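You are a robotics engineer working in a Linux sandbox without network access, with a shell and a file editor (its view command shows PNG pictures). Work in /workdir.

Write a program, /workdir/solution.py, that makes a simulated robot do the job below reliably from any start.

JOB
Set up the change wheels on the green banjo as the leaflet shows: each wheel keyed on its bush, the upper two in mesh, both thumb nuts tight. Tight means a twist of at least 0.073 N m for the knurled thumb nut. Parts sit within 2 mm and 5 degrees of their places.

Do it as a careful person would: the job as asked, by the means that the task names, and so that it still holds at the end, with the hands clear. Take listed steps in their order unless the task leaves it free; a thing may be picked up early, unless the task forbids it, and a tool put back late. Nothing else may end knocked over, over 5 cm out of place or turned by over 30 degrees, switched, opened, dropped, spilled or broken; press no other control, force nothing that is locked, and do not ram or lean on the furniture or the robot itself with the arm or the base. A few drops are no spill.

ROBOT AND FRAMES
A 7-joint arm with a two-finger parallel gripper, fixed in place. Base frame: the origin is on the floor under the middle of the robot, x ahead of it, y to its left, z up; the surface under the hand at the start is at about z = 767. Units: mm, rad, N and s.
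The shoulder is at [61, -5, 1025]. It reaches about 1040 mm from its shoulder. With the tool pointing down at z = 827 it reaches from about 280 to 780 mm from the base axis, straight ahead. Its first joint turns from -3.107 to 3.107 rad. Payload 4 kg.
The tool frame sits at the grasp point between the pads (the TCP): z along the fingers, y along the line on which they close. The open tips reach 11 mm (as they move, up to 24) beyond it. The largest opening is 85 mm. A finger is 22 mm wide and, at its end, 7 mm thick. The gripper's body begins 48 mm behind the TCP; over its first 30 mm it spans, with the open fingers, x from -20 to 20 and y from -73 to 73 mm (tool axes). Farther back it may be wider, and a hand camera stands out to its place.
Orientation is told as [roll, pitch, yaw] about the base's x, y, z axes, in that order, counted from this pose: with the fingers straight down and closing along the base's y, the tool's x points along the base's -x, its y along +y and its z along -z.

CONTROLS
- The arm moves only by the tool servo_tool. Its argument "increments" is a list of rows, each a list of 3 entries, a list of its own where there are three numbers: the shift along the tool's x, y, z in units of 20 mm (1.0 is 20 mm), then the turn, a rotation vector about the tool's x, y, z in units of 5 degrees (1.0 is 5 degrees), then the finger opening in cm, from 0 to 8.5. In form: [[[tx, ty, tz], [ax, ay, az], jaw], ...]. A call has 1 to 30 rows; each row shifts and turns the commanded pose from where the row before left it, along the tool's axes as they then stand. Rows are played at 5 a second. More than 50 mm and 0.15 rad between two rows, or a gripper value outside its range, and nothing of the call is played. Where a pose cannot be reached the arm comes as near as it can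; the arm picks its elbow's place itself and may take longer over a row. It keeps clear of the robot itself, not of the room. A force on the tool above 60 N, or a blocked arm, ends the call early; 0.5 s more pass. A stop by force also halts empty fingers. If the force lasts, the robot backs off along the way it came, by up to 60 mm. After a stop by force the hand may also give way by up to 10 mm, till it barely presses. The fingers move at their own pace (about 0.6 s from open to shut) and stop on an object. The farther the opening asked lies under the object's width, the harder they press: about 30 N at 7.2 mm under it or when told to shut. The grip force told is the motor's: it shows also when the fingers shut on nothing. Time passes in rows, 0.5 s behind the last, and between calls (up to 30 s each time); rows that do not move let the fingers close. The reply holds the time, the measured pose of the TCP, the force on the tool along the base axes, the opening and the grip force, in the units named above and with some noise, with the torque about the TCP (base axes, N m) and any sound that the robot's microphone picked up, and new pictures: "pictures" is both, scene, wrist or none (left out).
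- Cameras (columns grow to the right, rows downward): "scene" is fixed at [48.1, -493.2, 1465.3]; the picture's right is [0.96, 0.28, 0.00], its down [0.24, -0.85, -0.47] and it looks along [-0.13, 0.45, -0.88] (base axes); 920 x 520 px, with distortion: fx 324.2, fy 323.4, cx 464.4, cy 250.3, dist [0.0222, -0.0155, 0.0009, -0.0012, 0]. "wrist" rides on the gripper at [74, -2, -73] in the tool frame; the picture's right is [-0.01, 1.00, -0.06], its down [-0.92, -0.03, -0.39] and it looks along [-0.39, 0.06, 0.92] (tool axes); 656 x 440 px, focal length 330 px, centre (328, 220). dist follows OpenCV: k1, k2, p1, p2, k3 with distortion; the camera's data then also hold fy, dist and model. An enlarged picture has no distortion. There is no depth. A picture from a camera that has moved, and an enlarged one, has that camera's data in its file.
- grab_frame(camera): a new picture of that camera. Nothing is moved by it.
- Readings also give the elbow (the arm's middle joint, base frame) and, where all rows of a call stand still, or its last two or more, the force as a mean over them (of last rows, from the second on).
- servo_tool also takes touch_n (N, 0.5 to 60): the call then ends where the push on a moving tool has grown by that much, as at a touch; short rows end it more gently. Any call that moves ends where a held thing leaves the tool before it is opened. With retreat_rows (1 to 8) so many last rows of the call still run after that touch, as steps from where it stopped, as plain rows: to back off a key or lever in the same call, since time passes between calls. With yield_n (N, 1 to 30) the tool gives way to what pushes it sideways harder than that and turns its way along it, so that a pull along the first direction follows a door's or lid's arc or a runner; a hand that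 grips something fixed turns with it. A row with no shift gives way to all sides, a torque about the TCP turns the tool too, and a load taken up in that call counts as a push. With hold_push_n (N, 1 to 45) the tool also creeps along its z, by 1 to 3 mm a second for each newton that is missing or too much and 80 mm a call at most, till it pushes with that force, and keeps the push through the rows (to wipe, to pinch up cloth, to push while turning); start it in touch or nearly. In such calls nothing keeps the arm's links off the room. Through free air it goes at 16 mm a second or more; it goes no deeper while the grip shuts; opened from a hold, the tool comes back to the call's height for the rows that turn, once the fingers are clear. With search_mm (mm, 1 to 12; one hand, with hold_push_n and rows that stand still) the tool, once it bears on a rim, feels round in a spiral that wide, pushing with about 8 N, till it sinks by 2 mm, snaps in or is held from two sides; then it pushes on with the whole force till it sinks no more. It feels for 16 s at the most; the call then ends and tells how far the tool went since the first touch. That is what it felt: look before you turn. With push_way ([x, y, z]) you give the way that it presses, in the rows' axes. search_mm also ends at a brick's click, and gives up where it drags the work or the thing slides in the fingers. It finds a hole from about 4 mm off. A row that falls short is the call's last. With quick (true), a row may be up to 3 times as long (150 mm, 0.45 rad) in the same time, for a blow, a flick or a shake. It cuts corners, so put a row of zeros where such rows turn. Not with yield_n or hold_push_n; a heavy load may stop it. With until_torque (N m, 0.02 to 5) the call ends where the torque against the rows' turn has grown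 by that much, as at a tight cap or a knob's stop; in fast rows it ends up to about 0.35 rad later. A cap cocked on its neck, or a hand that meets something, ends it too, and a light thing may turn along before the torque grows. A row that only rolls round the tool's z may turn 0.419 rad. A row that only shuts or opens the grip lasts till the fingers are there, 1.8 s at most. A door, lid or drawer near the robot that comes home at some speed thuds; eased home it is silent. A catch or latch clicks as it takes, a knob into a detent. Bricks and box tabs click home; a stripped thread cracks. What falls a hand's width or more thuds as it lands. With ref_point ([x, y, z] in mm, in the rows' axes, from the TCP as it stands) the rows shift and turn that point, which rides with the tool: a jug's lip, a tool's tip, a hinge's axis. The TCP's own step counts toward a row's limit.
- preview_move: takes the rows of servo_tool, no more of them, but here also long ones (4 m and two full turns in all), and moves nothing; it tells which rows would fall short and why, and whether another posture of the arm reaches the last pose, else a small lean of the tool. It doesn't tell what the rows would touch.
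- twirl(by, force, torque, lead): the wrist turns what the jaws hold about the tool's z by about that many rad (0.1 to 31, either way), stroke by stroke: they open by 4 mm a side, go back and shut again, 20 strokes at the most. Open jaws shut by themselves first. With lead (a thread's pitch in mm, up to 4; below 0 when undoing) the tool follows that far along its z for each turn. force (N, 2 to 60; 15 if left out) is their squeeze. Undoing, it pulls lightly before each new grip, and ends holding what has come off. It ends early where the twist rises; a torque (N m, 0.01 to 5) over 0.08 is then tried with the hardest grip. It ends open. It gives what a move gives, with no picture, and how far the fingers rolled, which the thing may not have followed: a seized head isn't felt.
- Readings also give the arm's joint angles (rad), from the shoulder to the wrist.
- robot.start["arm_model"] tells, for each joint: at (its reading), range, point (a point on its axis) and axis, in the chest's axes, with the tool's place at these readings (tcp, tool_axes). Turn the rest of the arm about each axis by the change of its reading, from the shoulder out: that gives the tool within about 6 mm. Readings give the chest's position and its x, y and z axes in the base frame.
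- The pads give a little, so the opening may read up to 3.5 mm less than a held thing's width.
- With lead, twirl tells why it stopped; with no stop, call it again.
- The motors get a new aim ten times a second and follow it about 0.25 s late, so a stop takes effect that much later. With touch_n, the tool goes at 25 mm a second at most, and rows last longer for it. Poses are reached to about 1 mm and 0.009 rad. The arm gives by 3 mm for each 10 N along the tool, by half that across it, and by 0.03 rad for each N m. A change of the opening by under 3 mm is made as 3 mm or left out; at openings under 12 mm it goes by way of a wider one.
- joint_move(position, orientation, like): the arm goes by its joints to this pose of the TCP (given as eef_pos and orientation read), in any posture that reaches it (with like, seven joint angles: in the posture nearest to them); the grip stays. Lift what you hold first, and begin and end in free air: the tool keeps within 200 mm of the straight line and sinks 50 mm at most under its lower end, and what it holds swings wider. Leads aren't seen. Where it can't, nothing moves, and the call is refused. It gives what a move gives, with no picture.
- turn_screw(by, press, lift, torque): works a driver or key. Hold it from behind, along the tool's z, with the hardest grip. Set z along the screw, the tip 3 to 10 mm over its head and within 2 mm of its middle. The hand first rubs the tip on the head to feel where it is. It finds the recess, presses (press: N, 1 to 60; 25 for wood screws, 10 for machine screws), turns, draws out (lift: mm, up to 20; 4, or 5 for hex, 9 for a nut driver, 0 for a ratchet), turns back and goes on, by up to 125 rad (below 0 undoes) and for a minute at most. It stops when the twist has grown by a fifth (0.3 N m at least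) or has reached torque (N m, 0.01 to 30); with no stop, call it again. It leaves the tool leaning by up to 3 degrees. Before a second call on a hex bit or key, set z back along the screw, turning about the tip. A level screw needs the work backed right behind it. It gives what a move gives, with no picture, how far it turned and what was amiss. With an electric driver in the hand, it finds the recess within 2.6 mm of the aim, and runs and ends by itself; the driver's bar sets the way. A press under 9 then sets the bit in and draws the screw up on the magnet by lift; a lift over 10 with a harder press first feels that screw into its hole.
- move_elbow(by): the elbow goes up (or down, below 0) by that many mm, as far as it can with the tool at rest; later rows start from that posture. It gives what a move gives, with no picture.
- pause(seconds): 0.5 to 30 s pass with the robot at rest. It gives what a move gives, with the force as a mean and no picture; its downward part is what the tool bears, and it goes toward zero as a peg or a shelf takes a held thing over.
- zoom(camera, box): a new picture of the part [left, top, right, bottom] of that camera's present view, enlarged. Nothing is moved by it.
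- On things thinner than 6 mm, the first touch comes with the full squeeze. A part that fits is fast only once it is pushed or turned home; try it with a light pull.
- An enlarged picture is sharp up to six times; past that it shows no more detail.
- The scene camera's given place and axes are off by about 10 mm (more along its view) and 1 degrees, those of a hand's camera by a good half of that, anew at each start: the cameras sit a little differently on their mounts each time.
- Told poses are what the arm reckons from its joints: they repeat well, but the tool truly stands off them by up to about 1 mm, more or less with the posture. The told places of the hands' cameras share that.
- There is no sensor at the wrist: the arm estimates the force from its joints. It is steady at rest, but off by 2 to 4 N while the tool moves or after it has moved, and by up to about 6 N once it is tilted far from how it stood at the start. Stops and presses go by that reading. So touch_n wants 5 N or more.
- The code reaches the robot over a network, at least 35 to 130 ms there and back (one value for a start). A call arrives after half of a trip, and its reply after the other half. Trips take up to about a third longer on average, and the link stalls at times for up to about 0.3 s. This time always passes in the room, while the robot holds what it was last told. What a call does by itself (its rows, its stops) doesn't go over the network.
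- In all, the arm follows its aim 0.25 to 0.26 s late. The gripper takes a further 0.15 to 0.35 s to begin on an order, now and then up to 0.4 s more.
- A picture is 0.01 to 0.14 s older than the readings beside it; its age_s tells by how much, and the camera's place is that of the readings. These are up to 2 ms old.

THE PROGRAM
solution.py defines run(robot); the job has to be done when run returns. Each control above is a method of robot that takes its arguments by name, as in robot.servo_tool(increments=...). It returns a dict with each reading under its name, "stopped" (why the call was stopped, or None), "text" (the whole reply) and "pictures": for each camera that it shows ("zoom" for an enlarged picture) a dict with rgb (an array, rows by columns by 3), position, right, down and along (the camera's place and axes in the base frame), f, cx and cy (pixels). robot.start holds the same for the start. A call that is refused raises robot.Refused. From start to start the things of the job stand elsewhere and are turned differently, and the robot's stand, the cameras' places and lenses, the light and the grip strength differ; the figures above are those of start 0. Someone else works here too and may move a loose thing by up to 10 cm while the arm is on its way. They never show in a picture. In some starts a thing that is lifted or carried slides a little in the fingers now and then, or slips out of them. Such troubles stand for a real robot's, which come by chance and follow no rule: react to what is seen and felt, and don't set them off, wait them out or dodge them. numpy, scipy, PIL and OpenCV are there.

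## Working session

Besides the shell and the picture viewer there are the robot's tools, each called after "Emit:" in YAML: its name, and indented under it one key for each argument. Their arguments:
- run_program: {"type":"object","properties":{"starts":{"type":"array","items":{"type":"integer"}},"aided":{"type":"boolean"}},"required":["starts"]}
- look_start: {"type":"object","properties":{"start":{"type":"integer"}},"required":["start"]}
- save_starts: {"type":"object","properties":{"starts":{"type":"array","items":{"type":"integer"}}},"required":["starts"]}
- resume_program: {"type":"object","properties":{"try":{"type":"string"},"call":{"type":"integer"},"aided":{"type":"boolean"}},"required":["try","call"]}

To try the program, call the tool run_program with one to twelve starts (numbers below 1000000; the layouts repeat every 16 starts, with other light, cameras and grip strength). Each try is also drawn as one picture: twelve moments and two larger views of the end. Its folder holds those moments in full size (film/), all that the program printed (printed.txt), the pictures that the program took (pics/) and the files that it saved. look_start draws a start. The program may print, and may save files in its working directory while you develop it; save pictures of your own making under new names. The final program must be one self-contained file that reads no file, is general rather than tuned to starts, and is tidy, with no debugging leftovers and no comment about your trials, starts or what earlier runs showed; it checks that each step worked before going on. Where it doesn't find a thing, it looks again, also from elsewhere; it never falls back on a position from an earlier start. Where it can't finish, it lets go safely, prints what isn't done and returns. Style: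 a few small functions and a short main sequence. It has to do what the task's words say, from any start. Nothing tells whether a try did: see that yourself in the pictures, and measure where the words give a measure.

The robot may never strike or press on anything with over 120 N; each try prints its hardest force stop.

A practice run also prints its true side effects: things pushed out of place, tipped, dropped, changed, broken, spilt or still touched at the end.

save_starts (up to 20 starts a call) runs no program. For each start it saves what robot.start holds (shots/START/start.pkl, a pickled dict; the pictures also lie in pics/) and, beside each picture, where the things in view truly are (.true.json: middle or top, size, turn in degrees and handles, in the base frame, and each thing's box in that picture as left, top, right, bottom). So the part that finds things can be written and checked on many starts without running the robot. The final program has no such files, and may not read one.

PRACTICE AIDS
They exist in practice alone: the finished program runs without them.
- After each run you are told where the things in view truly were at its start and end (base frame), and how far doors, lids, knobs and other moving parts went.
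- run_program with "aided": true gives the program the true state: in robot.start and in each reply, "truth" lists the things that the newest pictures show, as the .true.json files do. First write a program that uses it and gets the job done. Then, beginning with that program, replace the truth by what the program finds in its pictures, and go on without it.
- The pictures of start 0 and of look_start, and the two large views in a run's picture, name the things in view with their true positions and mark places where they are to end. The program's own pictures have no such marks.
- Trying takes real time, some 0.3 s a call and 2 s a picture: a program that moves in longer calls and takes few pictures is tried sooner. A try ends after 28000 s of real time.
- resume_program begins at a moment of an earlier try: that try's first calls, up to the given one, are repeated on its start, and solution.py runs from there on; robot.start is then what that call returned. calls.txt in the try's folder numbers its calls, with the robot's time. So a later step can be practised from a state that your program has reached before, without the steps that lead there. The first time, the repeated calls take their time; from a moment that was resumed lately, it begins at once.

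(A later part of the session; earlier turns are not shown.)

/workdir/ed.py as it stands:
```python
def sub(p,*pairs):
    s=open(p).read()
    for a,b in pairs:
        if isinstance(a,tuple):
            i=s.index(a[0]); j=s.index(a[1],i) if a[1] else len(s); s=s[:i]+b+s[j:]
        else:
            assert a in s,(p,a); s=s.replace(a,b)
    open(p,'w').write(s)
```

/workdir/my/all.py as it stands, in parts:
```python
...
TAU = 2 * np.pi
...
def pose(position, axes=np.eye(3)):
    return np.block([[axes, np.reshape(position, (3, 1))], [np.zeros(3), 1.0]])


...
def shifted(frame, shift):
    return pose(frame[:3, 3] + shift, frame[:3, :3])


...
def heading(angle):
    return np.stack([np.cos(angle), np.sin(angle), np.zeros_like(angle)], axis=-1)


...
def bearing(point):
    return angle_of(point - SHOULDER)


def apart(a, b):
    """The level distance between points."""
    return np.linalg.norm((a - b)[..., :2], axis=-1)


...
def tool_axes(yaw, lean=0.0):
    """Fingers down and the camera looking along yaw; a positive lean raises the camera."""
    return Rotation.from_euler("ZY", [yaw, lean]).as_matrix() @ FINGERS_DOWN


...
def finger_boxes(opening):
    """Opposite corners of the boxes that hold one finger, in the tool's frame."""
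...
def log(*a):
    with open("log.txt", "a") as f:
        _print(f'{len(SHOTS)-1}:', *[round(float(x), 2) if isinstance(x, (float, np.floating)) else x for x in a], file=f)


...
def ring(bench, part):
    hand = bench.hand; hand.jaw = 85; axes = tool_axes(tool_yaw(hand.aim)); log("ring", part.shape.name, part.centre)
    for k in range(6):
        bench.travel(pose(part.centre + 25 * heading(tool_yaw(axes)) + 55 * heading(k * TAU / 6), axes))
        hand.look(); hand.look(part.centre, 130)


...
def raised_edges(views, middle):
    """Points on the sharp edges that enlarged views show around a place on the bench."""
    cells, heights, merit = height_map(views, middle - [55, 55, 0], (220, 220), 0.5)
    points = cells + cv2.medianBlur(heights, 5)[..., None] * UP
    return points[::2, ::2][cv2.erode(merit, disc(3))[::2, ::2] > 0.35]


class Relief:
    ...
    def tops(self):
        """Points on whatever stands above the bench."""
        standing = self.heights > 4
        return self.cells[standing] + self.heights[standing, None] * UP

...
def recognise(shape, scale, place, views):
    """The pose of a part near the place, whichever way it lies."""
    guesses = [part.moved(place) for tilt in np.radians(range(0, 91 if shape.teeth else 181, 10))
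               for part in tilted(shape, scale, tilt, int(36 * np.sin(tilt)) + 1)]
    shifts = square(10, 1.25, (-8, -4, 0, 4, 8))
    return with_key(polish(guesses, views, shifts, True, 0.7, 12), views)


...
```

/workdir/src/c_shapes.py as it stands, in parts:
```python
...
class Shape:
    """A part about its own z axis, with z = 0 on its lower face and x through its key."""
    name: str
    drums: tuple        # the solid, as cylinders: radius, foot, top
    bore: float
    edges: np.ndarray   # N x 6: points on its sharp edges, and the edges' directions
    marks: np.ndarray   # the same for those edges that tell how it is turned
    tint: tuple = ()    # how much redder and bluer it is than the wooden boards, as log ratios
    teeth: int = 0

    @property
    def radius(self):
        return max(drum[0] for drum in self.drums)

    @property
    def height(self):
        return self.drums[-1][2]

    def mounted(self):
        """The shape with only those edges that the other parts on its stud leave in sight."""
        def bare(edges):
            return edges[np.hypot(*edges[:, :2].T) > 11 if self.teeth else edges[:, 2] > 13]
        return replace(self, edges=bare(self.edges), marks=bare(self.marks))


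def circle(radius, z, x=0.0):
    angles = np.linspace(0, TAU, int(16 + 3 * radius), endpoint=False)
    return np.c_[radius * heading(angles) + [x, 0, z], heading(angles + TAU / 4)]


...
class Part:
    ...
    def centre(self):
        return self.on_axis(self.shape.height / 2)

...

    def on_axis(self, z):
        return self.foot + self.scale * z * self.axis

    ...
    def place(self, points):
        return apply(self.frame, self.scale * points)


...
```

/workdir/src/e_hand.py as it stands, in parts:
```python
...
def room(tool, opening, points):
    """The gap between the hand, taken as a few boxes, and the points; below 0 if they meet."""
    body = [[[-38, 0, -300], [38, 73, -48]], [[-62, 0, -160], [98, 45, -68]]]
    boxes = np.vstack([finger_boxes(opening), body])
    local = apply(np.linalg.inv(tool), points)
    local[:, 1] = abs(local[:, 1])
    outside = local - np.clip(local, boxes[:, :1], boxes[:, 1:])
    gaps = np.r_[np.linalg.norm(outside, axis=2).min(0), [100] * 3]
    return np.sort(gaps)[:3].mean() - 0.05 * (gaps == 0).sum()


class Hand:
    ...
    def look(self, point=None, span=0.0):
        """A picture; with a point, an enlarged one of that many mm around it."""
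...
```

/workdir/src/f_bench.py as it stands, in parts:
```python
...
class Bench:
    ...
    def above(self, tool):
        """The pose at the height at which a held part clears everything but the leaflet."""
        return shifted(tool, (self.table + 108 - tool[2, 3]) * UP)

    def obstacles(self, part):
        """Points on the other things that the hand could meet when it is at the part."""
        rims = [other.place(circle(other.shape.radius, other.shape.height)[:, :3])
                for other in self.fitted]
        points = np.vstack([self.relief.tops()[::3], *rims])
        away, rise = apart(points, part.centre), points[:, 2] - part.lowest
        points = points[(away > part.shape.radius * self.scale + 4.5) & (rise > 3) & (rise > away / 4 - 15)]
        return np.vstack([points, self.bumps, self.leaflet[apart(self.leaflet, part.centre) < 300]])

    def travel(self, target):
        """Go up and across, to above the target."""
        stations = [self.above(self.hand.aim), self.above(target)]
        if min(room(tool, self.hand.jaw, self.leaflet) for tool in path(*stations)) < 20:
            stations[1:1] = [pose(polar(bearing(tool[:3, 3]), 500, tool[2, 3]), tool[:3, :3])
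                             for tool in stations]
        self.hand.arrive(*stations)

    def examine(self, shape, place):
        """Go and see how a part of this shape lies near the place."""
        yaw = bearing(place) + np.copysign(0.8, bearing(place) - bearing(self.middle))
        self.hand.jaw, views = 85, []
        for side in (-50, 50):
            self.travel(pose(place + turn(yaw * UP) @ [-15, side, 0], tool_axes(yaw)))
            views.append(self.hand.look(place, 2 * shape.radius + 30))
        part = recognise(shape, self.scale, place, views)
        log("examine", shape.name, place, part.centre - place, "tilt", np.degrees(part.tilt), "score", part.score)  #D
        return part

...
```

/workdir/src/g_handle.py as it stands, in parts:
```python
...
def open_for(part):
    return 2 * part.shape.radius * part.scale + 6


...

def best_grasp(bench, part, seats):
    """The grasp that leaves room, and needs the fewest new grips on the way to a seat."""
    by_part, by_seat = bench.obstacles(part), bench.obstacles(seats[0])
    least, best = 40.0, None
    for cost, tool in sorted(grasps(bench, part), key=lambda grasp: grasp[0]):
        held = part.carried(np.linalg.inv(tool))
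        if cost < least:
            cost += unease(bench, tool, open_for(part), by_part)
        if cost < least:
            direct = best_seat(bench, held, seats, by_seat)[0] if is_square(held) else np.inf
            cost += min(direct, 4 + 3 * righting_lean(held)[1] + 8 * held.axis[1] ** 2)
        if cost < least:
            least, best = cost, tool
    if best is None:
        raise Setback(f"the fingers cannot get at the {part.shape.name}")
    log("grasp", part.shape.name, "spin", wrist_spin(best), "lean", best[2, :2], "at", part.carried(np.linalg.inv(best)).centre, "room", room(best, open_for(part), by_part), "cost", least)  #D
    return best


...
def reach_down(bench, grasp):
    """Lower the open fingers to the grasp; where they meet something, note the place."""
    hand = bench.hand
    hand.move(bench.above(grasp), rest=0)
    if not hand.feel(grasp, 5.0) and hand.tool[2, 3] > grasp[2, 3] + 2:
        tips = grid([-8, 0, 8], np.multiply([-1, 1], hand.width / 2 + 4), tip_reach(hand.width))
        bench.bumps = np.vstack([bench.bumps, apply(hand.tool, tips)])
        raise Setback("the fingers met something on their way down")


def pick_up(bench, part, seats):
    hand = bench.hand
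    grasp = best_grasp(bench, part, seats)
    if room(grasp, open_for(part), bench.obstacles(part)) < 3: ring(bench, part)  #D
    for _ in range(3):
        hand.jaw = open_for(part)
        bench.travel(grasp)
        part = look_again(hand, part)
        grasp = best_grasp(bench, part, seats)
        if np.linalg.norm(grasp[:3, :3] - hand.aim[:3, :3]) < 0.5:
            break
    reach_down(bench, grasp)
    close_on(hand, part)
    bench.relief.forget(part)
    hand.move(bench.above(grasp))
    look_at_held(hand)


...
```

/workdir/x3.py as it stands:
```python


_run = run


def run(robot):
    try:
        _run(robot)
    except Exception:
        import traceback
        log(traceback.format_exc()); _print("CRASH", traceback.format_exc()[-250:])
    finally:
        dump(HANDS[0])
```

View /workdir/my/a.png

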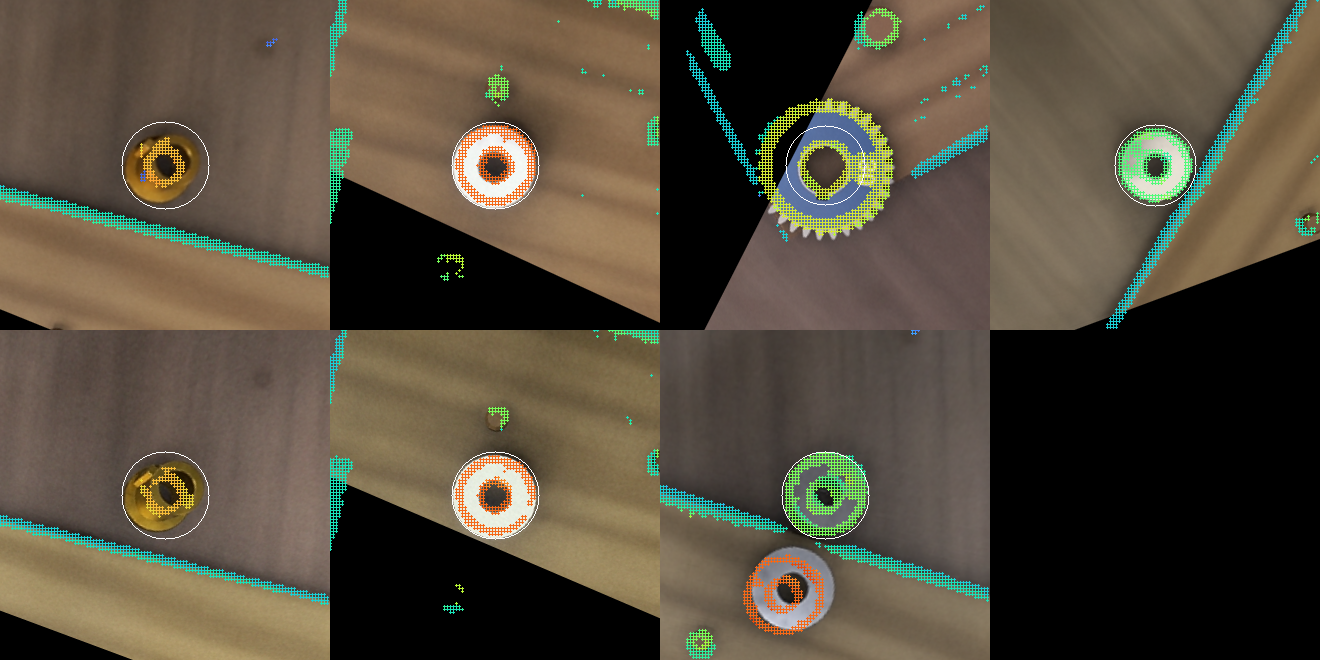

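```bash
cd /workdir && cat > e1.py <<'EOF'
from ed import sub
sub('src/e_hand.py',
('    boxes = np.vstack([finger_boxes(opening), body])','    boxes = np.vstack([finger_boxes(opening), finger_boxes(opening - 6)[:1], body])'))
sub('src/c_shapes.py',
('''    def on_axis(self, z):''','''    @property
    def spread(self):
        """The radius of the circle about the centre that holds the part as seen from above."""
        rim = self.place(circle(self.shape.radius, 0)[:, :3])
        return apart(rim, self.centre).max()

    def on_axis(self, z):'''))
sub('src/f_bench.py',
(('    def obstacles(self, part):','    def travel('),'''    def obstacles(self, part, look=False):
        """Points on the other things that the hand could meet at the part, if asked seen anew."""
        points, middle = self.relief.tops()[::3], np.r_[part.centre[:2], self.table]
        if look:
            edges = raised_edges(self.views_around(part.centre, 6, 25, 130), middle)
            points = np.vstack([edges, points[apart(points, middle) > 55]])
        rims = [other.place(circle(other.shape.radius, other.shape.height)[:, :3])
                for other in self.fitted]
        points = np.vstack([points, *rims])
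        away, rise = apart(points, middle), points[:, 2] - part.lowest
        points = points[(away > part.spread + 4) & (rise > 3) & (rise > away / 4 - 15)]
        return np.vstack([points, self.bumps, self.leaflet[apart(self.leaflet, middle) < 300]])

'''),
(('    def examine(self, shape, place):','        log("examine"'),'''    def views_around(self, place, count, ahead, span):
        """Enlarged views of a place, with the tool on a ring that lies this far ahead of it."""
        yaw = bearing(place) + np.copysign(0.8, bearing(place) - bearing(self.middle))
        self.hand.jaw, views = 85, []
        for side in yaw + TAU / 4 + np.arange(count) * TAU / count:
            tool = pose(place + ahead * heading(yaw) - 52 * heading(side), tool_axes(yaw))
            while room(self.above(tool), 85, self.leaflet) < 21:
                tool = shifted(tool, -10 * heading(bearing(place)))
            self.travel(tool)
            views.append(self.hand.look(place, span))
        return views

    def examine(self, shape, place):
        """Go and see how a part of this shape lies near the place."""
        views = self.views_around(place, 2, -15, 2 * shape.radius + 30)
        part = recognise(shape, self.scale, place, views)
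'''))
sub('src/g_handle.py',
('def best_grasp(bench, part, seats):','def best_grasp(bench, part, by_part, seats):'),
('''    by_part, by_seat = bench.obstacles(part), bench.obstacles(seats[0])
    least, best = 40.0, None''','''    by_seat, least, best = bench.obstacles(seats[0]), 40.0, None'''),
('''    hand = bench.hand
    grasp = best_grasp(bench, part, seats)
    if room(grasp, open_for(part), bench.obstacles(part)) < 3: ring(bench, part)  #D
''','''    hand, obstacles = bench.hand, bench.obstacles(part, look=True)
    grasp = best_grasp(bench, part, obstacles, seats)
'''),
('        grasp = best_grasp(bench, part, seats)','        grasp = best_grasp(bench, part, obstacles, seats)'))
EOF
python e1.py && python build.py x3.py
```

```text
1470 lines
```

Emit:
run_program:
  starts: [2,5,13,48,18,3,15,11]
  aided: true

```text
start 2: the program ran to its end; ended at 1047 s after 495 calls; force stops 0; side effects: none; picture: runs/029_start2/film.png
truly, at the start (base frame, mm): gear banjo middle [526.0, -356.0, 725.0], turned 134.0 degrees; keyed bush middle [375.0, -451.0, 721.0], turned -74.0 degrees; keyed bush middle [382.0, -524.0, 721.0], turned 45.0 degrees; thirty tooth wheel middle [639.0, -99.0, 714.0], turned 136.0 degrees; twenty-four tooth wheel middle [448.0, -437.0, 714.0], turned -151.0 degrees; twenty tooth wheel middle [702.0, -226.0, 714.0], turned 137.0 degrees; thirty-six tooth wheel middle [704.0, -95.0, 712.0], turned 54.0 degrees; knurled thumb nut middle [523.0, -477.0, 706.0], turned -69.0 degrees; knurled thumb nut middle [295.0, -563.0, 706.0], turned -66.0 degrees; bush and nut board middle [395.0, -516.0, 707.0], turned -149.0 degrees; thirty-three tooth wheel middle [428.0, -572.0, 714.0], turned -143.0 degrees
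truly, at the end (base frame, mm): gear banjo middle [523.0, -359.0, 725.0], turned 124.0 degrees; thirty tooth wheel middle [531.0, -370.0, 726.0], turned 63.0 degrees; twenty-four tooth wheel middle [531.0, -370.0, 735.0], turned 58.0 degrees; thirty-six tooth wheel middle [507.0, -334.0, 735.0], turned -58.0 degrees; knurled thumb nut middle [507.0, -334.0, 749.0], turned -26.0 degrees; knurled thumb nut middle [531.0, -370.0, 749.0], turned -21.0 degrees; twenty-seven tooth wheel middle [606.0, -206.0, 714.0], turned -111.0 degrees; bush and nut board middle [395.0, -516.0, 707.0], turned -149.0 degrees; change wheel board middle [668.0, -193.0, 707.0], turned -125.0 degrees; thirty-three tooth wheel middle [428.0, -572.0, 714.0], turned -143.0 degrees; change wheel train leaflet middle [776.0, -470.0, 826.0], turned -131.0 degrees
The wheels are set up. t 1046.9 call 495

start 5: the program ran to its end; ended at 1395 s after 707 calls; force stops 0; side effects: none; picture: runs/029_start5/film.png
truly, at the start (base frame, mm): gear banjo middle [550.0, -100.0, 801.0], turned -6.0 degrees; keyed bush middle [666.0, -362.0, 797.0], turned -65.0 degrees; keyed bush middle [528.0, -390.0, 797.0], turned -127.0 degrees; thirty tooth wheel middle [653.0, 233.0, 790.0], turned -154.0 degrees; twenty-four tooth wheel middle [653.0, -185.0, 790.0], turned 135.0 degrees; twenty tooth wheel middle [682.0, 43.0, 790.0], turned -130.0 degrees; thirty-six tooth wheel middle [721.0, 178.0, 790.0], turned 159.0 degrees; knurled thumb nut middle [640.0, -415.0, 780.0], turned 64.0 degrees; knurled thumb nut middle [626.0, -382.0, 793.0], turned -82.0 degrees; twenty-seven tooth wheel middle [562.0, 92.0, 790.0], turned -86.0 degrees; change wheel board middle [617.0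, 134.0, 781.0], turned -100.0 degrees; bush and nut board middle [580.0, -307.0, 782.0], turned -73.0 degrees
truly, at the end (base frame, mm): gear banjo middle [550.0, -102.0, 801.0], turned -15.0 degrees; thirty tooth wheel middle [535.0, -99.0, 802.0], turned -142.0 degrees; twenty-four tooth wheel middle [536.0, -99.0, 813.0], turned -140.0 degrees; thirty-six tooth wheel middle [582.0, -111.0, 813.0], turned -45.0 degrees; knurled thumb nut middle [536.0, -99.0, 828.0], turned -19.0 degrees; knurled thumb nut middle [582.0, -111.0, 828.0], turned -89.0 degrees; twenty-seven tooth wheel middle [562.0, 92.0, 790.0], turned -86.0 degrees; bush and nut board middle [580.0, -307.0, 782.0], turned -73.0 degrees; thirty-three tooth wheel middle [649.0, -286.0, 790.0], turned -67.0 degrees; change wheel board middle [617.0, 134.0, 781.0], turned -100.0 degrees; change wheel train leaflet middle [857.0, -157.0, 906.0], turned -93.0 degrees
Setback at 20 tooth wheel on stud B: stopped in row 3: the held thing left the tool; the commanded pose is now the measured one t 459.1 call 306
Setback at 20 tooth wheel on stud B: stopped in row 15: the held thing left the tool; the commanded pose is now the measured one t 551.7 call 378
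The wheels are set up. t 1394.7 call 707

start 13: the program ran to its end; ended at 1538 s after 831 calls; force stops 0; side effects: none; picture: runs/029_start13/film.png
truly, at the start (base frame, mm): gear banjo middle [328.0, -445.0, 677.0], turned -5.0 degrees; keyed bush middle [229.0, -623.0, 673.0], turned -33.0 degrees; keyed bush middle [174.0, -538.0, 673.0], turned 77.0 degrees; thirty tooth wheel middle [470.0, -172.0, 666.0], turned 94.0 degrees; twenty-four tooth wheel middle [279.0, -554.0, 666.0], turned -72.0 degrees; twenty tooth wheel middle [497.0, -334.0, 666.0], turned 73.0 degrees; thirty-six tooth wheel middle [601.0, -278.0, 666.0], turned -108.0 degrees; knurled thumb nut middle [204.0, -719.0, 658.0], turned 124.0 degrees; knurled thumb nut middle [146.0, -639.0, 669.0], turned 37.0 degrees; twenty-seven tooth wheel middle [445.0, -296.0, 666.0], turned -104.0 degrees; change wheel board middle [503.0, -277.0, 659.0], turned -118.0 degrees; change wheel train leaflet middle [523.0, -627.0, 776.0], turned -129.0 degrees; thirty-three tooth wheel middle [279.0, -632.0, 666.0], turned -113.0 degrees
truly, at the end (base frame, mm): gear banjo middle [328.0, -446.0, 677.0], turned -10.0 degrees; thirty tooth wheel middle [315.0, -444.0, 677.0], turned 48.0 degrees; twenty-four tooth wheel middle [315.0, -444.0, 687.0], turned 47.0 degrees; thirty-six tooth wheel middle [356.0, -452.0, 687.0], turned -14.0 degrees; knurled thumb nut middle [315.0, -444.0, 700.0], turned 86.0 degrees; knurled thumb nut middle [356.0, -452.0, 700.0], turned 2.0 degrees; twenty-seven tooth wheel middle [445.0, -296.0, 666.0], turned -104.0 degrees; change wheel board middle [503.0, -277.0, 659.0], turned -118.0 degrees; bush and nut board middle [224.0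, -601.0, 659.0], turned -119.0 degrees; thirty-three tooth wheel middle [279.0, -632.0, 666.0], turned -113.0 degrees; change wheel train leaflet middle [523.0, -627.0, 776.0], turned -129.0 degrees
Setback at 24 tooth wheel on stud A: stopped in row 18: the held thing left the tool; the commanded pose is now the measured one t 461.1 call 308
Setback at 24 tooth wheel on stud A: stopped in row 11: the held thing left the tool; the commanded pose is now the measured one t 555.4 call 380
Setback at 24 tooth wheel on stud A: stopped in row 4: the held thing left the tool; the commanded pose is now the measured one t 662.7 call 455
Setback at 36 tooth wheel on stud B, in mesh: stopped in row 5: the held thing left the tool; the commanded pose is now the measured one t 843.4 call 579
The wheels are set up. t 1538.0 call 831

start 48: the program ran to its end; ended at 1857 s after 982 calls; force stops 0; side effects: none; picture: runs/029_start48/film.png
truly, at the start (base frame, mm): gear banjo middle [567.0, 85.0, 796.0], turned 26.0 degrees; keyed bush middle [703.0, -272.0, 779.0], turned -142.0 degrees; keyed bush middle [570.0, -135.0, 791.0], turned -37.0 degrees; thirty tooth wheel middle [500.0, 313.0, 784.0], turned 10.0 degrees; twenty-four tooth wheel middle [592.0, -85.0, 784.0], turned -163.0 degrees; twenty tooth wheel middle [705.0, 186.0, 784.0], turned 58.0 degrees; thirty-six tooth wheel middle [704.0, 324.0, 784.0], turned -30.0 degrees; knurled thumb nut middle [611.0, -203.0, 787.0], turned 1.0 degrees; knurled thumb nut middle [620.0, -303.0, 775.0], turned -46.0 degrees; bush and nut board middle [652.0, -156.0, 777.0], turned -76.0 degrees; twenty-seven tooth wheel middle [554.0, 224.0, 784.0], turned -72.0 degrees; thirty-three tooth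 wheel middle [721.0, -139.0, 784.0], turned -70.0 degrees; change wheel board middle [597.0, 276.0, 776.0], turned -86.0 degrees
truly, at the end (base frame, mm): gear banjo middle [565.0, 89.0, 796.0], turned 22.0 degrees; thirty tooth wheel middle [552.0, 83.0, 797.0], turned -11.0 degrees; twenty-four tooth wheel middle [552.0, 83.0, 807.0], turned -15.0 degrees; thirty-six tooth wheel middle [595.0, 101.0, 807.0], turned -158.0 degrees; knurled thumb nut middle [552.0, 83.0, 822.0], turned 55.0 degrees; knurled thumb nut middle [595.0, 101.0, 822.0], turned 75.0 degrees; twenty-seven tooth wheel middle [554.0, 224.0, 784.0], turned -72.0 degrees; change wheel board middle [597.0, 276.0, 776.0], turned -86.0 degrees; bush and nut board middle [652.0, -156.0, 777.0], turned -76.0 degrees; thirty-three tooth wheel middle [721.0, -139.0, 784.0], turned -70.0 degrees; change wheel train leaflet middle [894.0, 34.0, 914.0], turned -87.0 degrees
Setback at bush on stud B: stopped in row 4: the held thing left the tool; the commanded pose is now the measured one t 265.2 call 179
Setback at 36 tooth wheel on stud B, in mesh: stopped in row 6: the held thing left the tool; the commanded pose is now the measured one t 641.7 call 425
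Setback at thumb nut on stud B: the thumb nut could not be gripped squarely t 1424.5 call 812
The wheels are set up. t 1857.1 call 982

start 18: the program ran to its end; ended at 1090 s after 497 calls; force stops 0; side effects: none; picture: runs/029_start18/film.png
truly, at the start (base frame, mm): gear banjo middle [526.0, -356.0, 725.0], turned 134.0 degrees; keyed bush middle [375.0, -451.0, 721.0], turned -74.0 degrees; keyed bush middle [382.0, -524.0, 721.0], turned 45.0 degrees; thirty tooth wheel middle [639.0, -99.0, 714.0], turned 136.0 degrees; twenty-four tooth wheel middle [448.0, -437.0, 714.0], turned -151.0 degrees; twenty tooth wheel middle [702.0, -226.0, 714.0], turned 137.0 degrees; thirty-six tooth wheel middle [704.0, -94.0, 712.0], turned 54.0 degrees; knurled thumb nut middle [523.0, -477.0, 706.0], turned -69.0 degrees; knurled thumb nut middle [295.0, -563.0, 706.0], turned -66.0 degrees; twenty-seven tooth wheel middle [606.0, -206.0, 714.0], turned -111.0 degrees; change wheel board middle [668.0, -193.0, 707.0], turned -125.0 degrees
truly, at the end (base frame, mm): gear banjo middle [522.0, -357.0, 725.0], turned 126.0 degrees; thirty tooth wheel middle [530.0, -368.0, 726.0], turned -51.0 degrees; twenty-four tooth wheel middle [530.0, -368.0, 735.0], turned -47.0 degrees; thirty-six tooth wheel middle [504.0, -332.0, 735.0], turned 66.0 degrees; knurled thumb nut middle [504.0, -332.0, 749.0], turned -52.0 degrees; knurled thumb nut middle [530.0, -367.0, 749.0], turned -25.0 degrees; twenty-seven tooth wheel middle [606.0, -206.0, 714.0], turned -111.0 degrees; bush and nut board middle [395.0, -516.0, 707.0], turned -149.0 degrees; change wheel board middle [668.0, -193.0, 707.0], turned -125.0 degrees; thirty-three tooth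 wheel middle [428.0, -572.0, 714.0], turned -143.0 degrees; change wheel train leaflet middle [776.0, -470.0, 826.0], turned -131.0 degrees
The wheels are set up. t 1089.7 call 497

start 3: the program ran to its end; ended at 1304 s after 594 calls; force stops 0; side effects: none; picture: runs/029_start3/film.png
truly, at the start (base frame, mm): gear banjo middle [543.0, 107.0, 724.0], turned -176.0 degrees; keyed bush middle [521.0, 11.0, 720.0], turned 33.0 degrees; keyed bush middle [681.0, -8.0, 720.0], turned -40.0 degrees; thirty tooth wheel middle [501.0, 381.0, 714.0], turned 40.0 degrees; twenty-four tooth wheel middle [567.0, -96.0, 714.0], turned -84.0 degrees; twenty tooth wheel middle [588.0, 370.0, 714.0], turned -170.0 degrees; thirty-six tooth wheel middle [627.0, 383.0, 714.0], turned -180.0 degrees; knurled thumb nut middle [667.0, -126.0, 717.0], turned 101.0 degrees; knurled thumb nut middle [496.0, -106.0, 717.0], turned 120.0 degrees; bush and nut board middle [596.0, -58.0, 707.0], turned -98.0 degrees; thirty-three tooth wheel middle [659.0, -68.0, 714.0], turned -92.0 degrees
truly, at the end (base frame, mm): gear banjo middle [545.0, 103.0, 724.0], turned 172.0 degrees; thirty tooth wheel middle [558.0, 101.0, 725.0], turned -38.0 degrees; twenty-four tooth wheel middle [558.0, 101.0, 734.0], turned -41.0 degrees; thirty-six tooth wheel middle [516.0, 107.0, 734.0], turned -11.0 degrees; knurled thumb nut middle [516.0, 107.0, 748.0], turned 133.0 degrees; knurled thumb nut middle [558.0, 101.0, 748.0], turned 145.0 degrees; twenty-seven tooth wheel middle [525.0, 250.0, 714.0], turned -68.0 degrees; bush and nut board middle [596.0, -58.0, 707.0], turned -98.0 degrees; change wheel board middle [561.0, 300.0, 706.0], turned -82.0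 degrees; thirty-three tooth wheel middle [659.0, -68.0, 714.0], turned -92.0 degrees; change wheel train leaflet middle [828.0, 111.0, 825.0], turned -83.0 degrees
Setback at 20 tooth wheel on stud B: stopped in row 2: the held thing left the tool; the commanded pose is now the measured one t 364.6 call 242
The wheels are set up. t 1304.2 call 594

start 15: the program ran to its end; ended at 1141 s after 477 calls; force stops 0; side effects: none; picture: runs/029_start15/film.png
truly, at the start (base frame, mm): gear banjo middle [537.0, 112.0, 714.0], turned 178.0 degrees; keyed bush middle [547.0, 1.0, 698.0], turned 19.0 degrees; keyed bush middle [513.0, -77.0, 710.0], turned -174.0 degrees; thirty tooth wheel middle [534.0, 390.0, 703.0], turned 66.0 degrees; twenty-four tooth wheel middle [633.0, -2.0, 703.0], turned 178.0 degrees; twenty tooth wheel middle [478.0, 372.0, 703.0], turned -114.0 degrees; thirty-six tooth wheel middle [640.0, 380.0, 703.0], turned -2.0 degrees; knurled thumb nut middle [600.0, -76.0, 706.0], turned -124.0 degrees; knurled thumb nut middle [672.0, 7.0, 706.0], turned 142.0 degrees; bush and nut board middle [609.0, -94.0, 696.0], turned -79.0 degrees; thirty-three tooth wheel middle [672.0, -81.0, 703.0], turned -73.0 degrees; twenty-seven tooth wheel middle [515.0, 277.0, 703.0], turned -74.0 degrees; change wheel train leaflet middle [834.0, 54.0, 805.0], turned -88.0 degrees; change wheel board middle [556.0, 324.0, 696.0], turned -88.0 degrees
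truly, at the end (base frame, mm): gear banjo middle [537.0, 114.0, 714.0], turned 165.0 degrees; thirty tooth wheel middle [549.0, 111.0, 715.0], turned 158.0 degrees; twenty-four tooth wheel middle [549.0, 111.0, 724.0], turned 157.0 degrees; thirty-six tooth wheel middle [508.0, 122.0, 724.0], turned 14.0 degrees; knurled thumb nut middle [508.0, 122.0, 737.0], turned -42.0 degrees; knurled thumb nut middle [549.0, 111.0, 737.0], turned 143.0 degrees; twenty-seven tooth wheel middle [515.0, 277.0, 703.0], turned -74.0 degrees; change wheel board middle [556.0, 324.0, 696.0], turned -88.0 degrees; bush and nut board middle [609.0, -94.0, 696.0], turned -79.0 degrees; thirty-three tooth wheel middle [672.0, -81.0, 703.0], turned -73.0 degrees; change wheel train leaflet middle [834.0, 54.0, 805.0], turned -88.0 degrees
The wheels are set up. t 1140.8 call 477

start 11: the program ran to its end; ended at 1078 s after 517 calls; force stops 0; side effects: none; picture: runs/029_start11/film.png
truly, at the start (base frame, mm): gear banjo middle [451.0, -446.0, 735.0], turned -25.0 degrees; keyed bush middle [303.0, -529.0, 731.0], turned 31.0 degrees; keyed bush middle [330.0, -501.0, 731.0], turned -129.0 degrees; thirty tooth wheel middle [666.0, -272.0, 725.0], turned -179.0 degrees; twenty-four tooth wheel middle [402.0, -551.0, 725.0], turned 68.0 degrees; twenty tooth wheel middle [673.0, -398.0, 725.0], turned 175.0 degrees; thirty-six tooth wheel middle [754.0, -310.0, 725.0], turned -141.0 degrees; knurled thumb nut middle [471.0, -595.0, 728.0], turned -14.0 degrees; knurled thumb nut middle [337.0, -604.0, 728.0], turned 144.0 degrees; bush and nut board middle [364.0, -614.0, 718.0], turned -116.0 degrees
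truly, at the end (base frame, mm): gear banjo middle [452.0, -445.0, 735.0], turned -31.0 degrees; thirty tooth wheel middle [440.0, -438.0, 736.0], turned -30.0 degrees; twenty-four tooth wheel middle [440.0, -438.0, 746.0], turned -36.0 degrees; thirty-six tooth wheel middle [478.0, -460.0, 746.0], turned 149.0 degrees; knurled thumb nut middle [477.0, -460.0, 759.0], turned -103.0 degrees; knurled thumb nut middle [440.0, -438.0, 759.0], turned 144.0 degrees; twenty-seven tooth wheel middle [591.0, -317.0, 725.0], turned -108.0 degrees; bush and nut board middle [364.0, -614.0, 718.0], turned -116.0 degrees; change wheel board middle [652.0, -300.0, 717.0], turned -122.0 degrees; thirty-three tooth wheel middle [423.0, -642.0, 725.0], turned -110.0 degrees
The wheels are set up. t 1078.0 call 517
```

```bash
cd /workdir; for s in 2 3 15 48; do echo "== $s"; grep -E "twirl|nut left|   !" runs/029_start$s/log.txt | sed -e "s/'lead.*})//; s/'lead[^}]*}//; s/'//g" | cut -c1-230; done
```

```text
== 2
150: twirl {by: 20, torque: 0.0292,  [-0.3  -0.06 -2.3 ] 15.88  [([527.0, -359.0, 725.0], 134.0), ([536.0, -369.0, 753.0], 160.0)]
152: twirl {by: 20, torque: 0.0292,  [-0.73  0.89 -1.76] 15.88  [([526.0, -358.0, 725.0], 134.0), ([535.0, -368.0, 750.0], -30.0)]
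154: twirl {by: 20, torque: 0.0292,  [ 0.32  0.44 -0.72] 5.34 the twist at the wrist rose to the torque asked for [([526.0, -358.0, 725.0], 134.0), ([535.0, -368.0, 749.0], 0.0)]
156: twirl {by: 0.15, torque: 0.10949999999999999,  [0.31 0.21 0.6 ] 0.16  [([526.0, -358.0, 725.0], 134.0), ([535.0, -368.0, 749.0], -9.0)]
158: twirl {by: 0.15, torque: 0.10949999999999999,  [-0.38  0.05  0.24] 0.0 the twist at the wrist rose to the torque asked for [([527.0, -357.0, 725.0], 128.0), ([535.0, -368.0, 749.0], -18.0)]
159: nut left 1.83
174: twirl {by: 20, torque: 0.0292,  [-1.75  1.87 -2.37] 16.06  [([527.0, -357.0, 725.0], 128.0), ([509.0, -334.0, 753.0], 134.0)]
176: twirl {by: 20, torque: 0.0292,  [-1.45  0.52 -2.3 ] 16.06  [([526.0, -357.0, 725.0], 128.0), ([507.0, -333.0, 750.0], -64.0)]
178: twirl {by: 20, torque: 0.0292,  [-0.05 -0.48 -0.98] 5.08 the twist at the wrist rose to the torque asked for [([525.0, -357.0, 725.0], 128.0), ([507.0, -334.0, 749.0], -9.0)]
180: twirl {by: 0.15, torque: 0.10949999999999999,  [ 0.09  0.15 -1.01] 0.16  [([525.0, -357.0, 725.0], 128.0), ([507.0, -334.0, 749.0], -17.0)]
182: twirl {by: 0.15, torque: 0.10949999999999999,  [-0.11  0.26 -0.49] 0.0 the twist at the wrist rose to the torque asked for [([523.0, -359.0, 725.0], 124.0), ([507.0, -334.0, 749.0], -26.0)]
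183: nut left 1.75
== 3
99:    ! ft_force: [-1.9, 1.4, 3.7] | mean force: [-2.05, 0.43, 5.55] | ft_torque: [-0.28, 0.18, -0.13] | stopped in row 2: the held thing left the tool
190: twirl {by: 20, torque: 0.0292,  [-0.64  0.26 -2.24] 13.09  [([545.0, 106.0, 724.0], -176.0), ([558.0, 107.0, 752.0], 127.0)]
192: twirl {by: 20, torque: 0.0292,  [-0.38 -0.33 -2.61] 12.91  [([544.0, 106.0, 724.0], -176.0), ([557.0, 107.0, 750.0], 110.0)]
194: twirl {by: 20, torque: 0.0292,  [-0.55  0.86 -0.87] 11.48 the twist at the wrist rose to the torque asked for [([544.0, 106.0, 724.0], -176.0), ([558.0, 107.0, 748.0], 165.0)]
196: twirl {by: 0.15, torque: 0.10949999999999999,  [-0.08  0.58  0.73] 0.16  [([544.0, 106.0, 724.0], -176.0), ([558.0, 107.0, 748.0], 157.0)]
198: twirl {by: 0.15, torque: 0.10949999999999999,  [-0.72 -0.32 -0.25] 0.0 the twist at the wrist rose to the torque asked for [([544.0, 107.0, 724.0], 177.0), ([558.0, 106.0, 748.0], 150.0)]
199: nut left 1.63
214: twirl {by: 20, torque: 0.0292,  [-0.36 -0.5  -2.39] 13.09  [([545.0, 107.0, 724.0], 177.0), ([516.0, 109.0, 752.0], 106.0)]
216: twirl {by: 20, torque: 0.0292,  [-0.87 -0.67 -1.93] 13.09  [([545.0, 106.0, 724.0], 177.0), ([515.0, 108.0, 750.0], 75.0)]
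218: twirl {by: 20, torque: 0.0292,  [-0.65 -0.08 -1.29] 11.08 the twist at the wrist rose to the torque asked for [([545.0, 106.0, 724.0], 177.0), ([515.0, 107.0, 748.0], 158.0)]
220: twirl {by: 0.15, torque: 0.10949999999999999,  [-0.02 -0.03 -0.23] 0.16  [([545.0, 106.0, 724.0], 178.0), ([515.0, 107.0, 748.0], 150.0)]
222: twirl {by: 0.15, torque: 0.10949999999999999,  [-0.28 -0.04 -0.48] 0.16  [([545.0, 105.0, 724.0], 178.0), ([515.0, 107.0, 748.0], 142.0)]
224: twirl {by: 0.15, torque: 0.10949999999999999,  [-0.39  0.08  0.2 ] 0.0 the twist at the wrist rose to the torque asked for [([545.0, 103.0, 724.0], 172.0), ([516.0, 107.0, 748.0], 133.0)]
225: nut left 1.69
== 15
143: twirl {by: 20, torque: 0.0292,  [ 0.87 -0.19  1.38] 13.09  [([538.0, 112.0, 714.0], 178.0), ([552.0, 112.0, 742.0], 134.0)]
145: twirl {by: 20, torque: 0.0292,  [-0.5  -0.04  2.03] 12.91  [([538.0, 112.0, 714.0], 178.0), ([552.0, 112.0, 740.0], 113.0)]
147: twirl {by: 20, torque: 0.0292,  [0.22 0.72 2.42] 10.91 the twist at the wrist rose to the torque asked for [([538.0, 113.0, 714.0], 179.0), ([551.0, 113.0, 737.0], 173.0)]
149: twirl {by: 0.15, torque: 0.10949999999999999,  [ 0.32  0.13 -0.19] 0.16  [([538.0, 113.0, 714.0], 179.0), ([551.0, 113.0, 737.0], 165.0)]
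151: twirl {by: 0.15, torque: 0.10949999999999999,  [ 0.01 -0.04 -0.36] 0.16  [([538.0, 113.0, 714.0], 179.0), ([551.0, 113.0, 737.0], 156.0)]
153: twirl {by: 0.15, torque: 0.10949999999999999,  [-0.46  0.02  0.31] 0.02 the twist at the wrist rose to the torque asked for [([538.0, 115.0, 714.0], 172.0), ([551.0, 113.0, 737.0], 150.0)]
154: nut left 1.67
168:    ! ft_force: [-1.1, 0.8, 0.5] | mean force: [-1.14, 0.63, 0.4] | ft_torque: [-0.04, -0.31, 0.12] | strokes: 5 | stopped: the grip shut on nothing
169: twirl {by: 20, torque: 0.0292,  [1.33 1.57 4.88] 13.09 the grip shut on nothing [([538.0, 116.0, 714.0], 172.0), ([508.0, 120.0, 742.0], -74.0)]
170:    ! ft_force: [-1.2, 0.3, 0.3] | mean force: [-1.16, 0.29, 0.19] | ft_torque: [-0.02, -0.33, 0.12] | strokes: 5 | stopped: the grip shut on nothing
171: twirl {by: 20, torque: 0.0292,  [2.58 1.25 5.29] 13.09 the grip shut on nothing [([538.0, 116.0, 714.0], 171.0), ([508.0, 121.0, 740.0], -106.0)]
173: twirl {by: 20, torque: 0.0292,  [0.36 0.56 1.83] 11.08 the twist at the wrist rose to the torque asked for [([538.0, 117.0, 714.0], 171.0), ([508.0, 121.0, 737.0], -26.0)]
175: twirl {by: 0.15, torque: 0.10949999999999999,  [ 0.02  0.02 -0.04] 0.16  [([538.0, 117.0, 714.0], 171.0), ([508.0, 121.0, 737.0], -34.0)]
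177: twirl {by: 0.15, torque: 0.10949999999999999,  [ 0.84  0.87 -0.4 ] 0.02 the twist at the wrist rose to the torque asked for [([537.0, 114.0, 714.0], 165.0), ([508.0, 122.0, 737.0], -42.0)]
178: nut left 1.83
== 48
73:    ! ft_force: [0.9, 0.2, -0.1] | mean force: [-0.04, -0.51, 0.43] | ft_torque: [-0.13, 0.11, 0.01] | stopped in row 4: the held thing left the tool
169:    ! ft_force: [0.2, 0.7, 1.2] | ft_torque: [-0.17, -0.06, 0.12] | stopped in row 6: the held thing left the tool
226: twirl {by: 20, torque: 0.0292,  [ 0.75  0.22 -2.36] 12.91  [([567.0, 85.0, 796.0], 26.0), ([554.0, 78.0, 827.0], 39.0)]
228: twirl {by: 20, torque: 0.0292,  [ 0.2   0.56 -2.76] 16.06  [([567.0, 85.0, 796.0], 26.0), ([554.0, 79.0, 823.0], -161.0)]
230: twirl {by: 20, torque: 0.0292,  [ 0.35 -0.42 -0.32] 8.2 the twist at the wrist rose to the torque asked for [([567.0, 85.0, 796.0], 26.0), ([554.0, 79.0, 822.0], 73.0)]
232: twirl {by: 0.15, torque: 0.10949999999999999,  [-0.7   0.05 -0.15] 0.16  [([567.0, 85.0, 796.0], 26.0), ([554.0, 79.0, 822.0], 64.0)]
234: twirl {by: 0.15, torque: 0.10949999999999999,  [-0.27 -0.08  0.34] 0.14  [([567.0, 85.0, 796.0], 26.0), ([554.0, 79.0, 822.0], 57.0)]
236: twirl {by: 0.15, torque: 0.10949999999999999,  [ 0.01 -0.11  0.02] 0.02 the twist at the wrist rose to the torque asked for [([567.0, 85.0, 796.0], 26.0), ([554.0, 79.0, 822.0], 59.0)]
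237: nut left 1.66
358: twirl {by: 20, torque: 0.0292,  [ 0.34  0.29 -2.16] 12.91  [([566.0, 86.0, 796.0], 27.0), ([595.0, 100.0, 827.0], 57.0)]
360: twirl {by: 20, torque: 0.0292,  [ 0.43  0.28 -3.18] 16.06  [([566.0, 86.0, 796.0], 27.0), ([595.0, 101.0, 823.0], -143.0)]
362: twirl {by: 20, torque: 0.0292,  [ 0.09 -0.61 -1.74] 8.05 the twist at the wrist rose to the torque asked for [([566.0, 86.0, 796.0], 27.0), ([595.0, 101.0, 822.0], 96.0)]
364: twirl {by: 0.15, torque: 0.10949999999999999,  [-0.06 -0.02  0.08] 0.16  [([566.0, 86.0, 796.0], 27.0), ([595.0, 101.0, 822.0], 88.0)]
366: twirl {by: 0.15, torque: 0.10949999999999999,  [0.15 0.08 0.01] 0.16  [([566.0, 86.0, 796.0], 27.0), ([595.0, 101.0, 822.0], 80.0)]
368: twirl {by: 0.15, torque: 0.10949999999999999,  [-0.46 -0.15 -0.68] 0.0 the twist at the wrist rose to the torque asked for [([565.0, 89.0, 796.0], 22.0), ([595.0, 101.0, 822.0], 75.0)]
369: nut left 1.46
```

```bash
cd /workdir && awk '/===== thumb nut on stud B/,/===== thumb nut B tight/' runs/029_start48/log.txt | cut -c1-170
```

```text
237: ===== thumb nut on stud B 1097.3 98.15 call 612
239: examine thumb nut [ 620.   -303.    770.72] [-1.21 -0.56  3.46] tilt 178.69 score 0.54
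241: examine thumb nut [ 833.   -189.    810.69] [-4.63  5.38  4.49] tilt 68.59 score 0.28
243: examine thumb nut [588.    96.   792.69] [11.52  9.44  7.11] tilt 160.22 score 0.13
245: examine thumb nut [511.75  56.   774.72] [-1.16 -0.88  6.01] tilt 35.97 score 0.31
247: examine thumb nut [605.5  103.5  792.69] [-6.26  3.7   7.5 ] tilt 37.88 score 0.18
253: grasp thumb nut spin 5.72 lean [-0.61 -0.  ] at [ 2.71  0.03 22.47] room 9.45 cost 7.95
254:   again thum [ 0.57 -0.57  0.16] key -0.91 score 0.51
254: grasp thumb nut spin 5.7 lean [-0.61 -0.  ] at [ 2.7   0.03 22.47] room 9.88 cost 7.87
255:   held [ 2.98  0.2  21.23] [ 0.32  0.17 -0.52] tilt [35.19 -0.14] key 0.01 score 0.64 w 24.8
255: set down [416.2  174.6  766.46] 1.16 (np.float64(0.9094949328391451), 1) 13.15
257: examine thumb nut [415.64 174.79 779.89] [-0.35  0.2  -0.93] tilt 89.95 score 0.64
263: grasp thumb nut spin 1.18 lean [0. 0.] at [-3.1   0.   19.05] room 38.05 cost 7.03
264:   again thum [ 0.14  0.52 -1.43] key -0.31 score 0.68
264: grasp thumb nut spin 1.18 lean [0. 0.] at [-3.1  -0.   19.06] room 36.63 cost 7.0
265:   held [-2.22  0.24 17.34] [ 1.16 -0.08 -1.43] tilt [57.3  -0.01] key 0.0 score 0.83 w 24.3
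265: set down [416.2  174.6  766.46] 1.21 (np.float64(0.0005467400128700284), 1) 36.18
267: examine thumb nut [416.67 174.35 779.06] [ 2.08  1.4  -0.78] tilt 89.94 score 0.67
273: grasp thumb nut spin 1.21 lean [0. 0.] at [-3.1  -0.   19.05] room 36.42 cost 7.03
274:   again thum [-0.03  0.09  0.19] key -0.05 score 0.69
274: grasp thumb nut spin 1.2 lean [0. 0.] at [-3.1  -0.   19.05] room 36.51 cost 7.0
275:   held [-2.35  0.22 19.04] [ 1.18  1.18 -0.8 ] tilt [57.3  -0.03] key 0.04 score 0.86 w 24.8
275: set down [416.2  174.6  766.46] 1.21 (np.float64(-0.0032574042709185846), 1) 37.56
277: examine thumb nut [416.23 174.55 779.38] [-2.29  0.54 -0.37] tilt 90.02 score 0.7
283: grasp thumb nut spin 1.21 lean [0. 0.] at [-3.1  -0.   19.04] room 38.1 cost 7.03
284:   again thum [ 0.03  0.28 -0.45] key -0.05 score 0.7
284: grasp thumb nut spin 1.21 lean [0. 0.] at [-3.1  -0.   19.04] room 37.65 cost 7.0
285:   held [-2.65  0.18 18.44] [ 0.96  0.35 -0.49] tilt [57.3 -0. ] key 0.0 score 0.83 w 24.0
285: set down [416.2  174.6  766.46] 1.21 (np.float64(0.0023216755422392765), 1) 37.42
287: examine thumb nut [416.19 174.48 779.16] [ 0.41  1.16 -0.84] tilt 89.79 score 0.67
293: grasp thumb nut spin 1.21 lean [0. 0.] at [-3.1  -0.   19.06] room 37.42 cost 7.03
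294:   again thum [-0.09  0.01 -0.  ] key -0.16 score 0.69
294: grasp thumb nut spin 1.21 lean [0. 0.] at [-3.1   0.   19.05] room 37.41 cost 7.0
295:   held [-1.39  0.17 18.52] [ 0.97  0.09 -0.86] tilt [57.3   0.04] key -0.04 score 0.82 w 24.3
295: set down [416.2  174.6  766.46] 1.2 (np.float64(0.00048709495645571366), 1) 37.36
297: examine thumb nut [416.21 175.47 779.18] [-8.56 -0.27 -0.09] tilt 90.06 score 0.7
303: grasp thumb nut spin 1.2 lean [0. 0.] at [-3.1  -0.   19.04] room 38.17 cost 7.03
304:   again thum [-0.18  0.17 -0.26] key -0.03 score 0.66
304: grasp thumb nut spin 1.2 lean [0. 0.] at [-3.1   0.   19.05] room 37.91 cost 7.0
305:   held [-2.03  0.25 18.55] [ 1.05  0.41 -0.22] tilt [57.3   0.25] key -0.25 score 0.84 w 24.3
305: set down [416.2  174.6  766.46] 1.2 (np.float64(0.0027632174207505855), 1) 37.56
307: examine thumb nut [415.98 174.87 779.14] [-6.35  0.59 -0.83] tilt 89.88 score 0.68
307: ##### Setback at thumb nut on stud B: the thumb nut could not be gripped squarely t 1424.5 call 812
331: examine thumb nut [ 831.   -188.19  816.69] [-3.22  4.75 -1.47] tilt 69.71 score 0.28
333: examine thumb nut [562.25  68.06 821.19] [-8.42 10.68 -0.31] tilt 0.4 score 0.67
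335: examine thumb nut [404.75 174.31 780.69] [ 4.72  0.93 -1.96] tilt 89.98 score 0.67
341: grasp thumb nut spin 1.23 lean [-0.59  0.  ] at [-2.25 -0.   21.22] room 21.97 cost 4.62
342:   again thum [ 0.1  -0.45  1.2 ] key -0.01 score 0.75
342: grasp thumb nut spin 1.23 lean [-0.59  0.  ] at [-2.28 -0.   21.18] room 23.11 cost 4.59
343:   held [-1.42  0.11 22.8 ] [ 0.52 -0.07  1.92] tilt [44.85  0.44] key -0.81 score 0.66 w 24.3
343: set down [456.2  -45.4  766.46] 4.73 (np.float64(0.8991327896803094), 0) 11.54
345: examine thumb nut [456.18 -45.4  775.63] [-0.79 -1.17 -0.98] tilt 0.26 score 0.68
351: grasp thumb nut spin 5.48 lean [ 0. -0.] at [ 0.    0.   22.14] room 35.78 cost 0.15
352:   again thum [-0.04  0.18  0.74] key -0.27 score 0.69
352: grasp thumb nut spin 5.48 lean [ 0. -0.] at [ 0.    0.   22.14] room 36.24 cost 0.15
353:   held [-0.48  0.22 22.18] [0.33 0.71 0.47] tilt [-0.2   0.05] key 0.0 score 0.68 w 24.8
354:   again 36 t [0.08 0.72 0.79] key -40.09 score 0.97
355:   held [-0.55  0.23 22.24] [-0.07  0.02  0.06] tilt [-0.13  0.08] key 0.02 score 0.8 w 24.8
355:   over [-0.58  0.06  0.5 ] [-0.03 -0.16 -0.16]
355: slide [ 0.22 -0.04  0.51] [3.8, -0.5, 4.3]
356:   again thum [-0.32 -0.11  0.87] key 0.36 score 0.85
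356: ===== thumb nut B tight 1605.6 168.16 call 936
```

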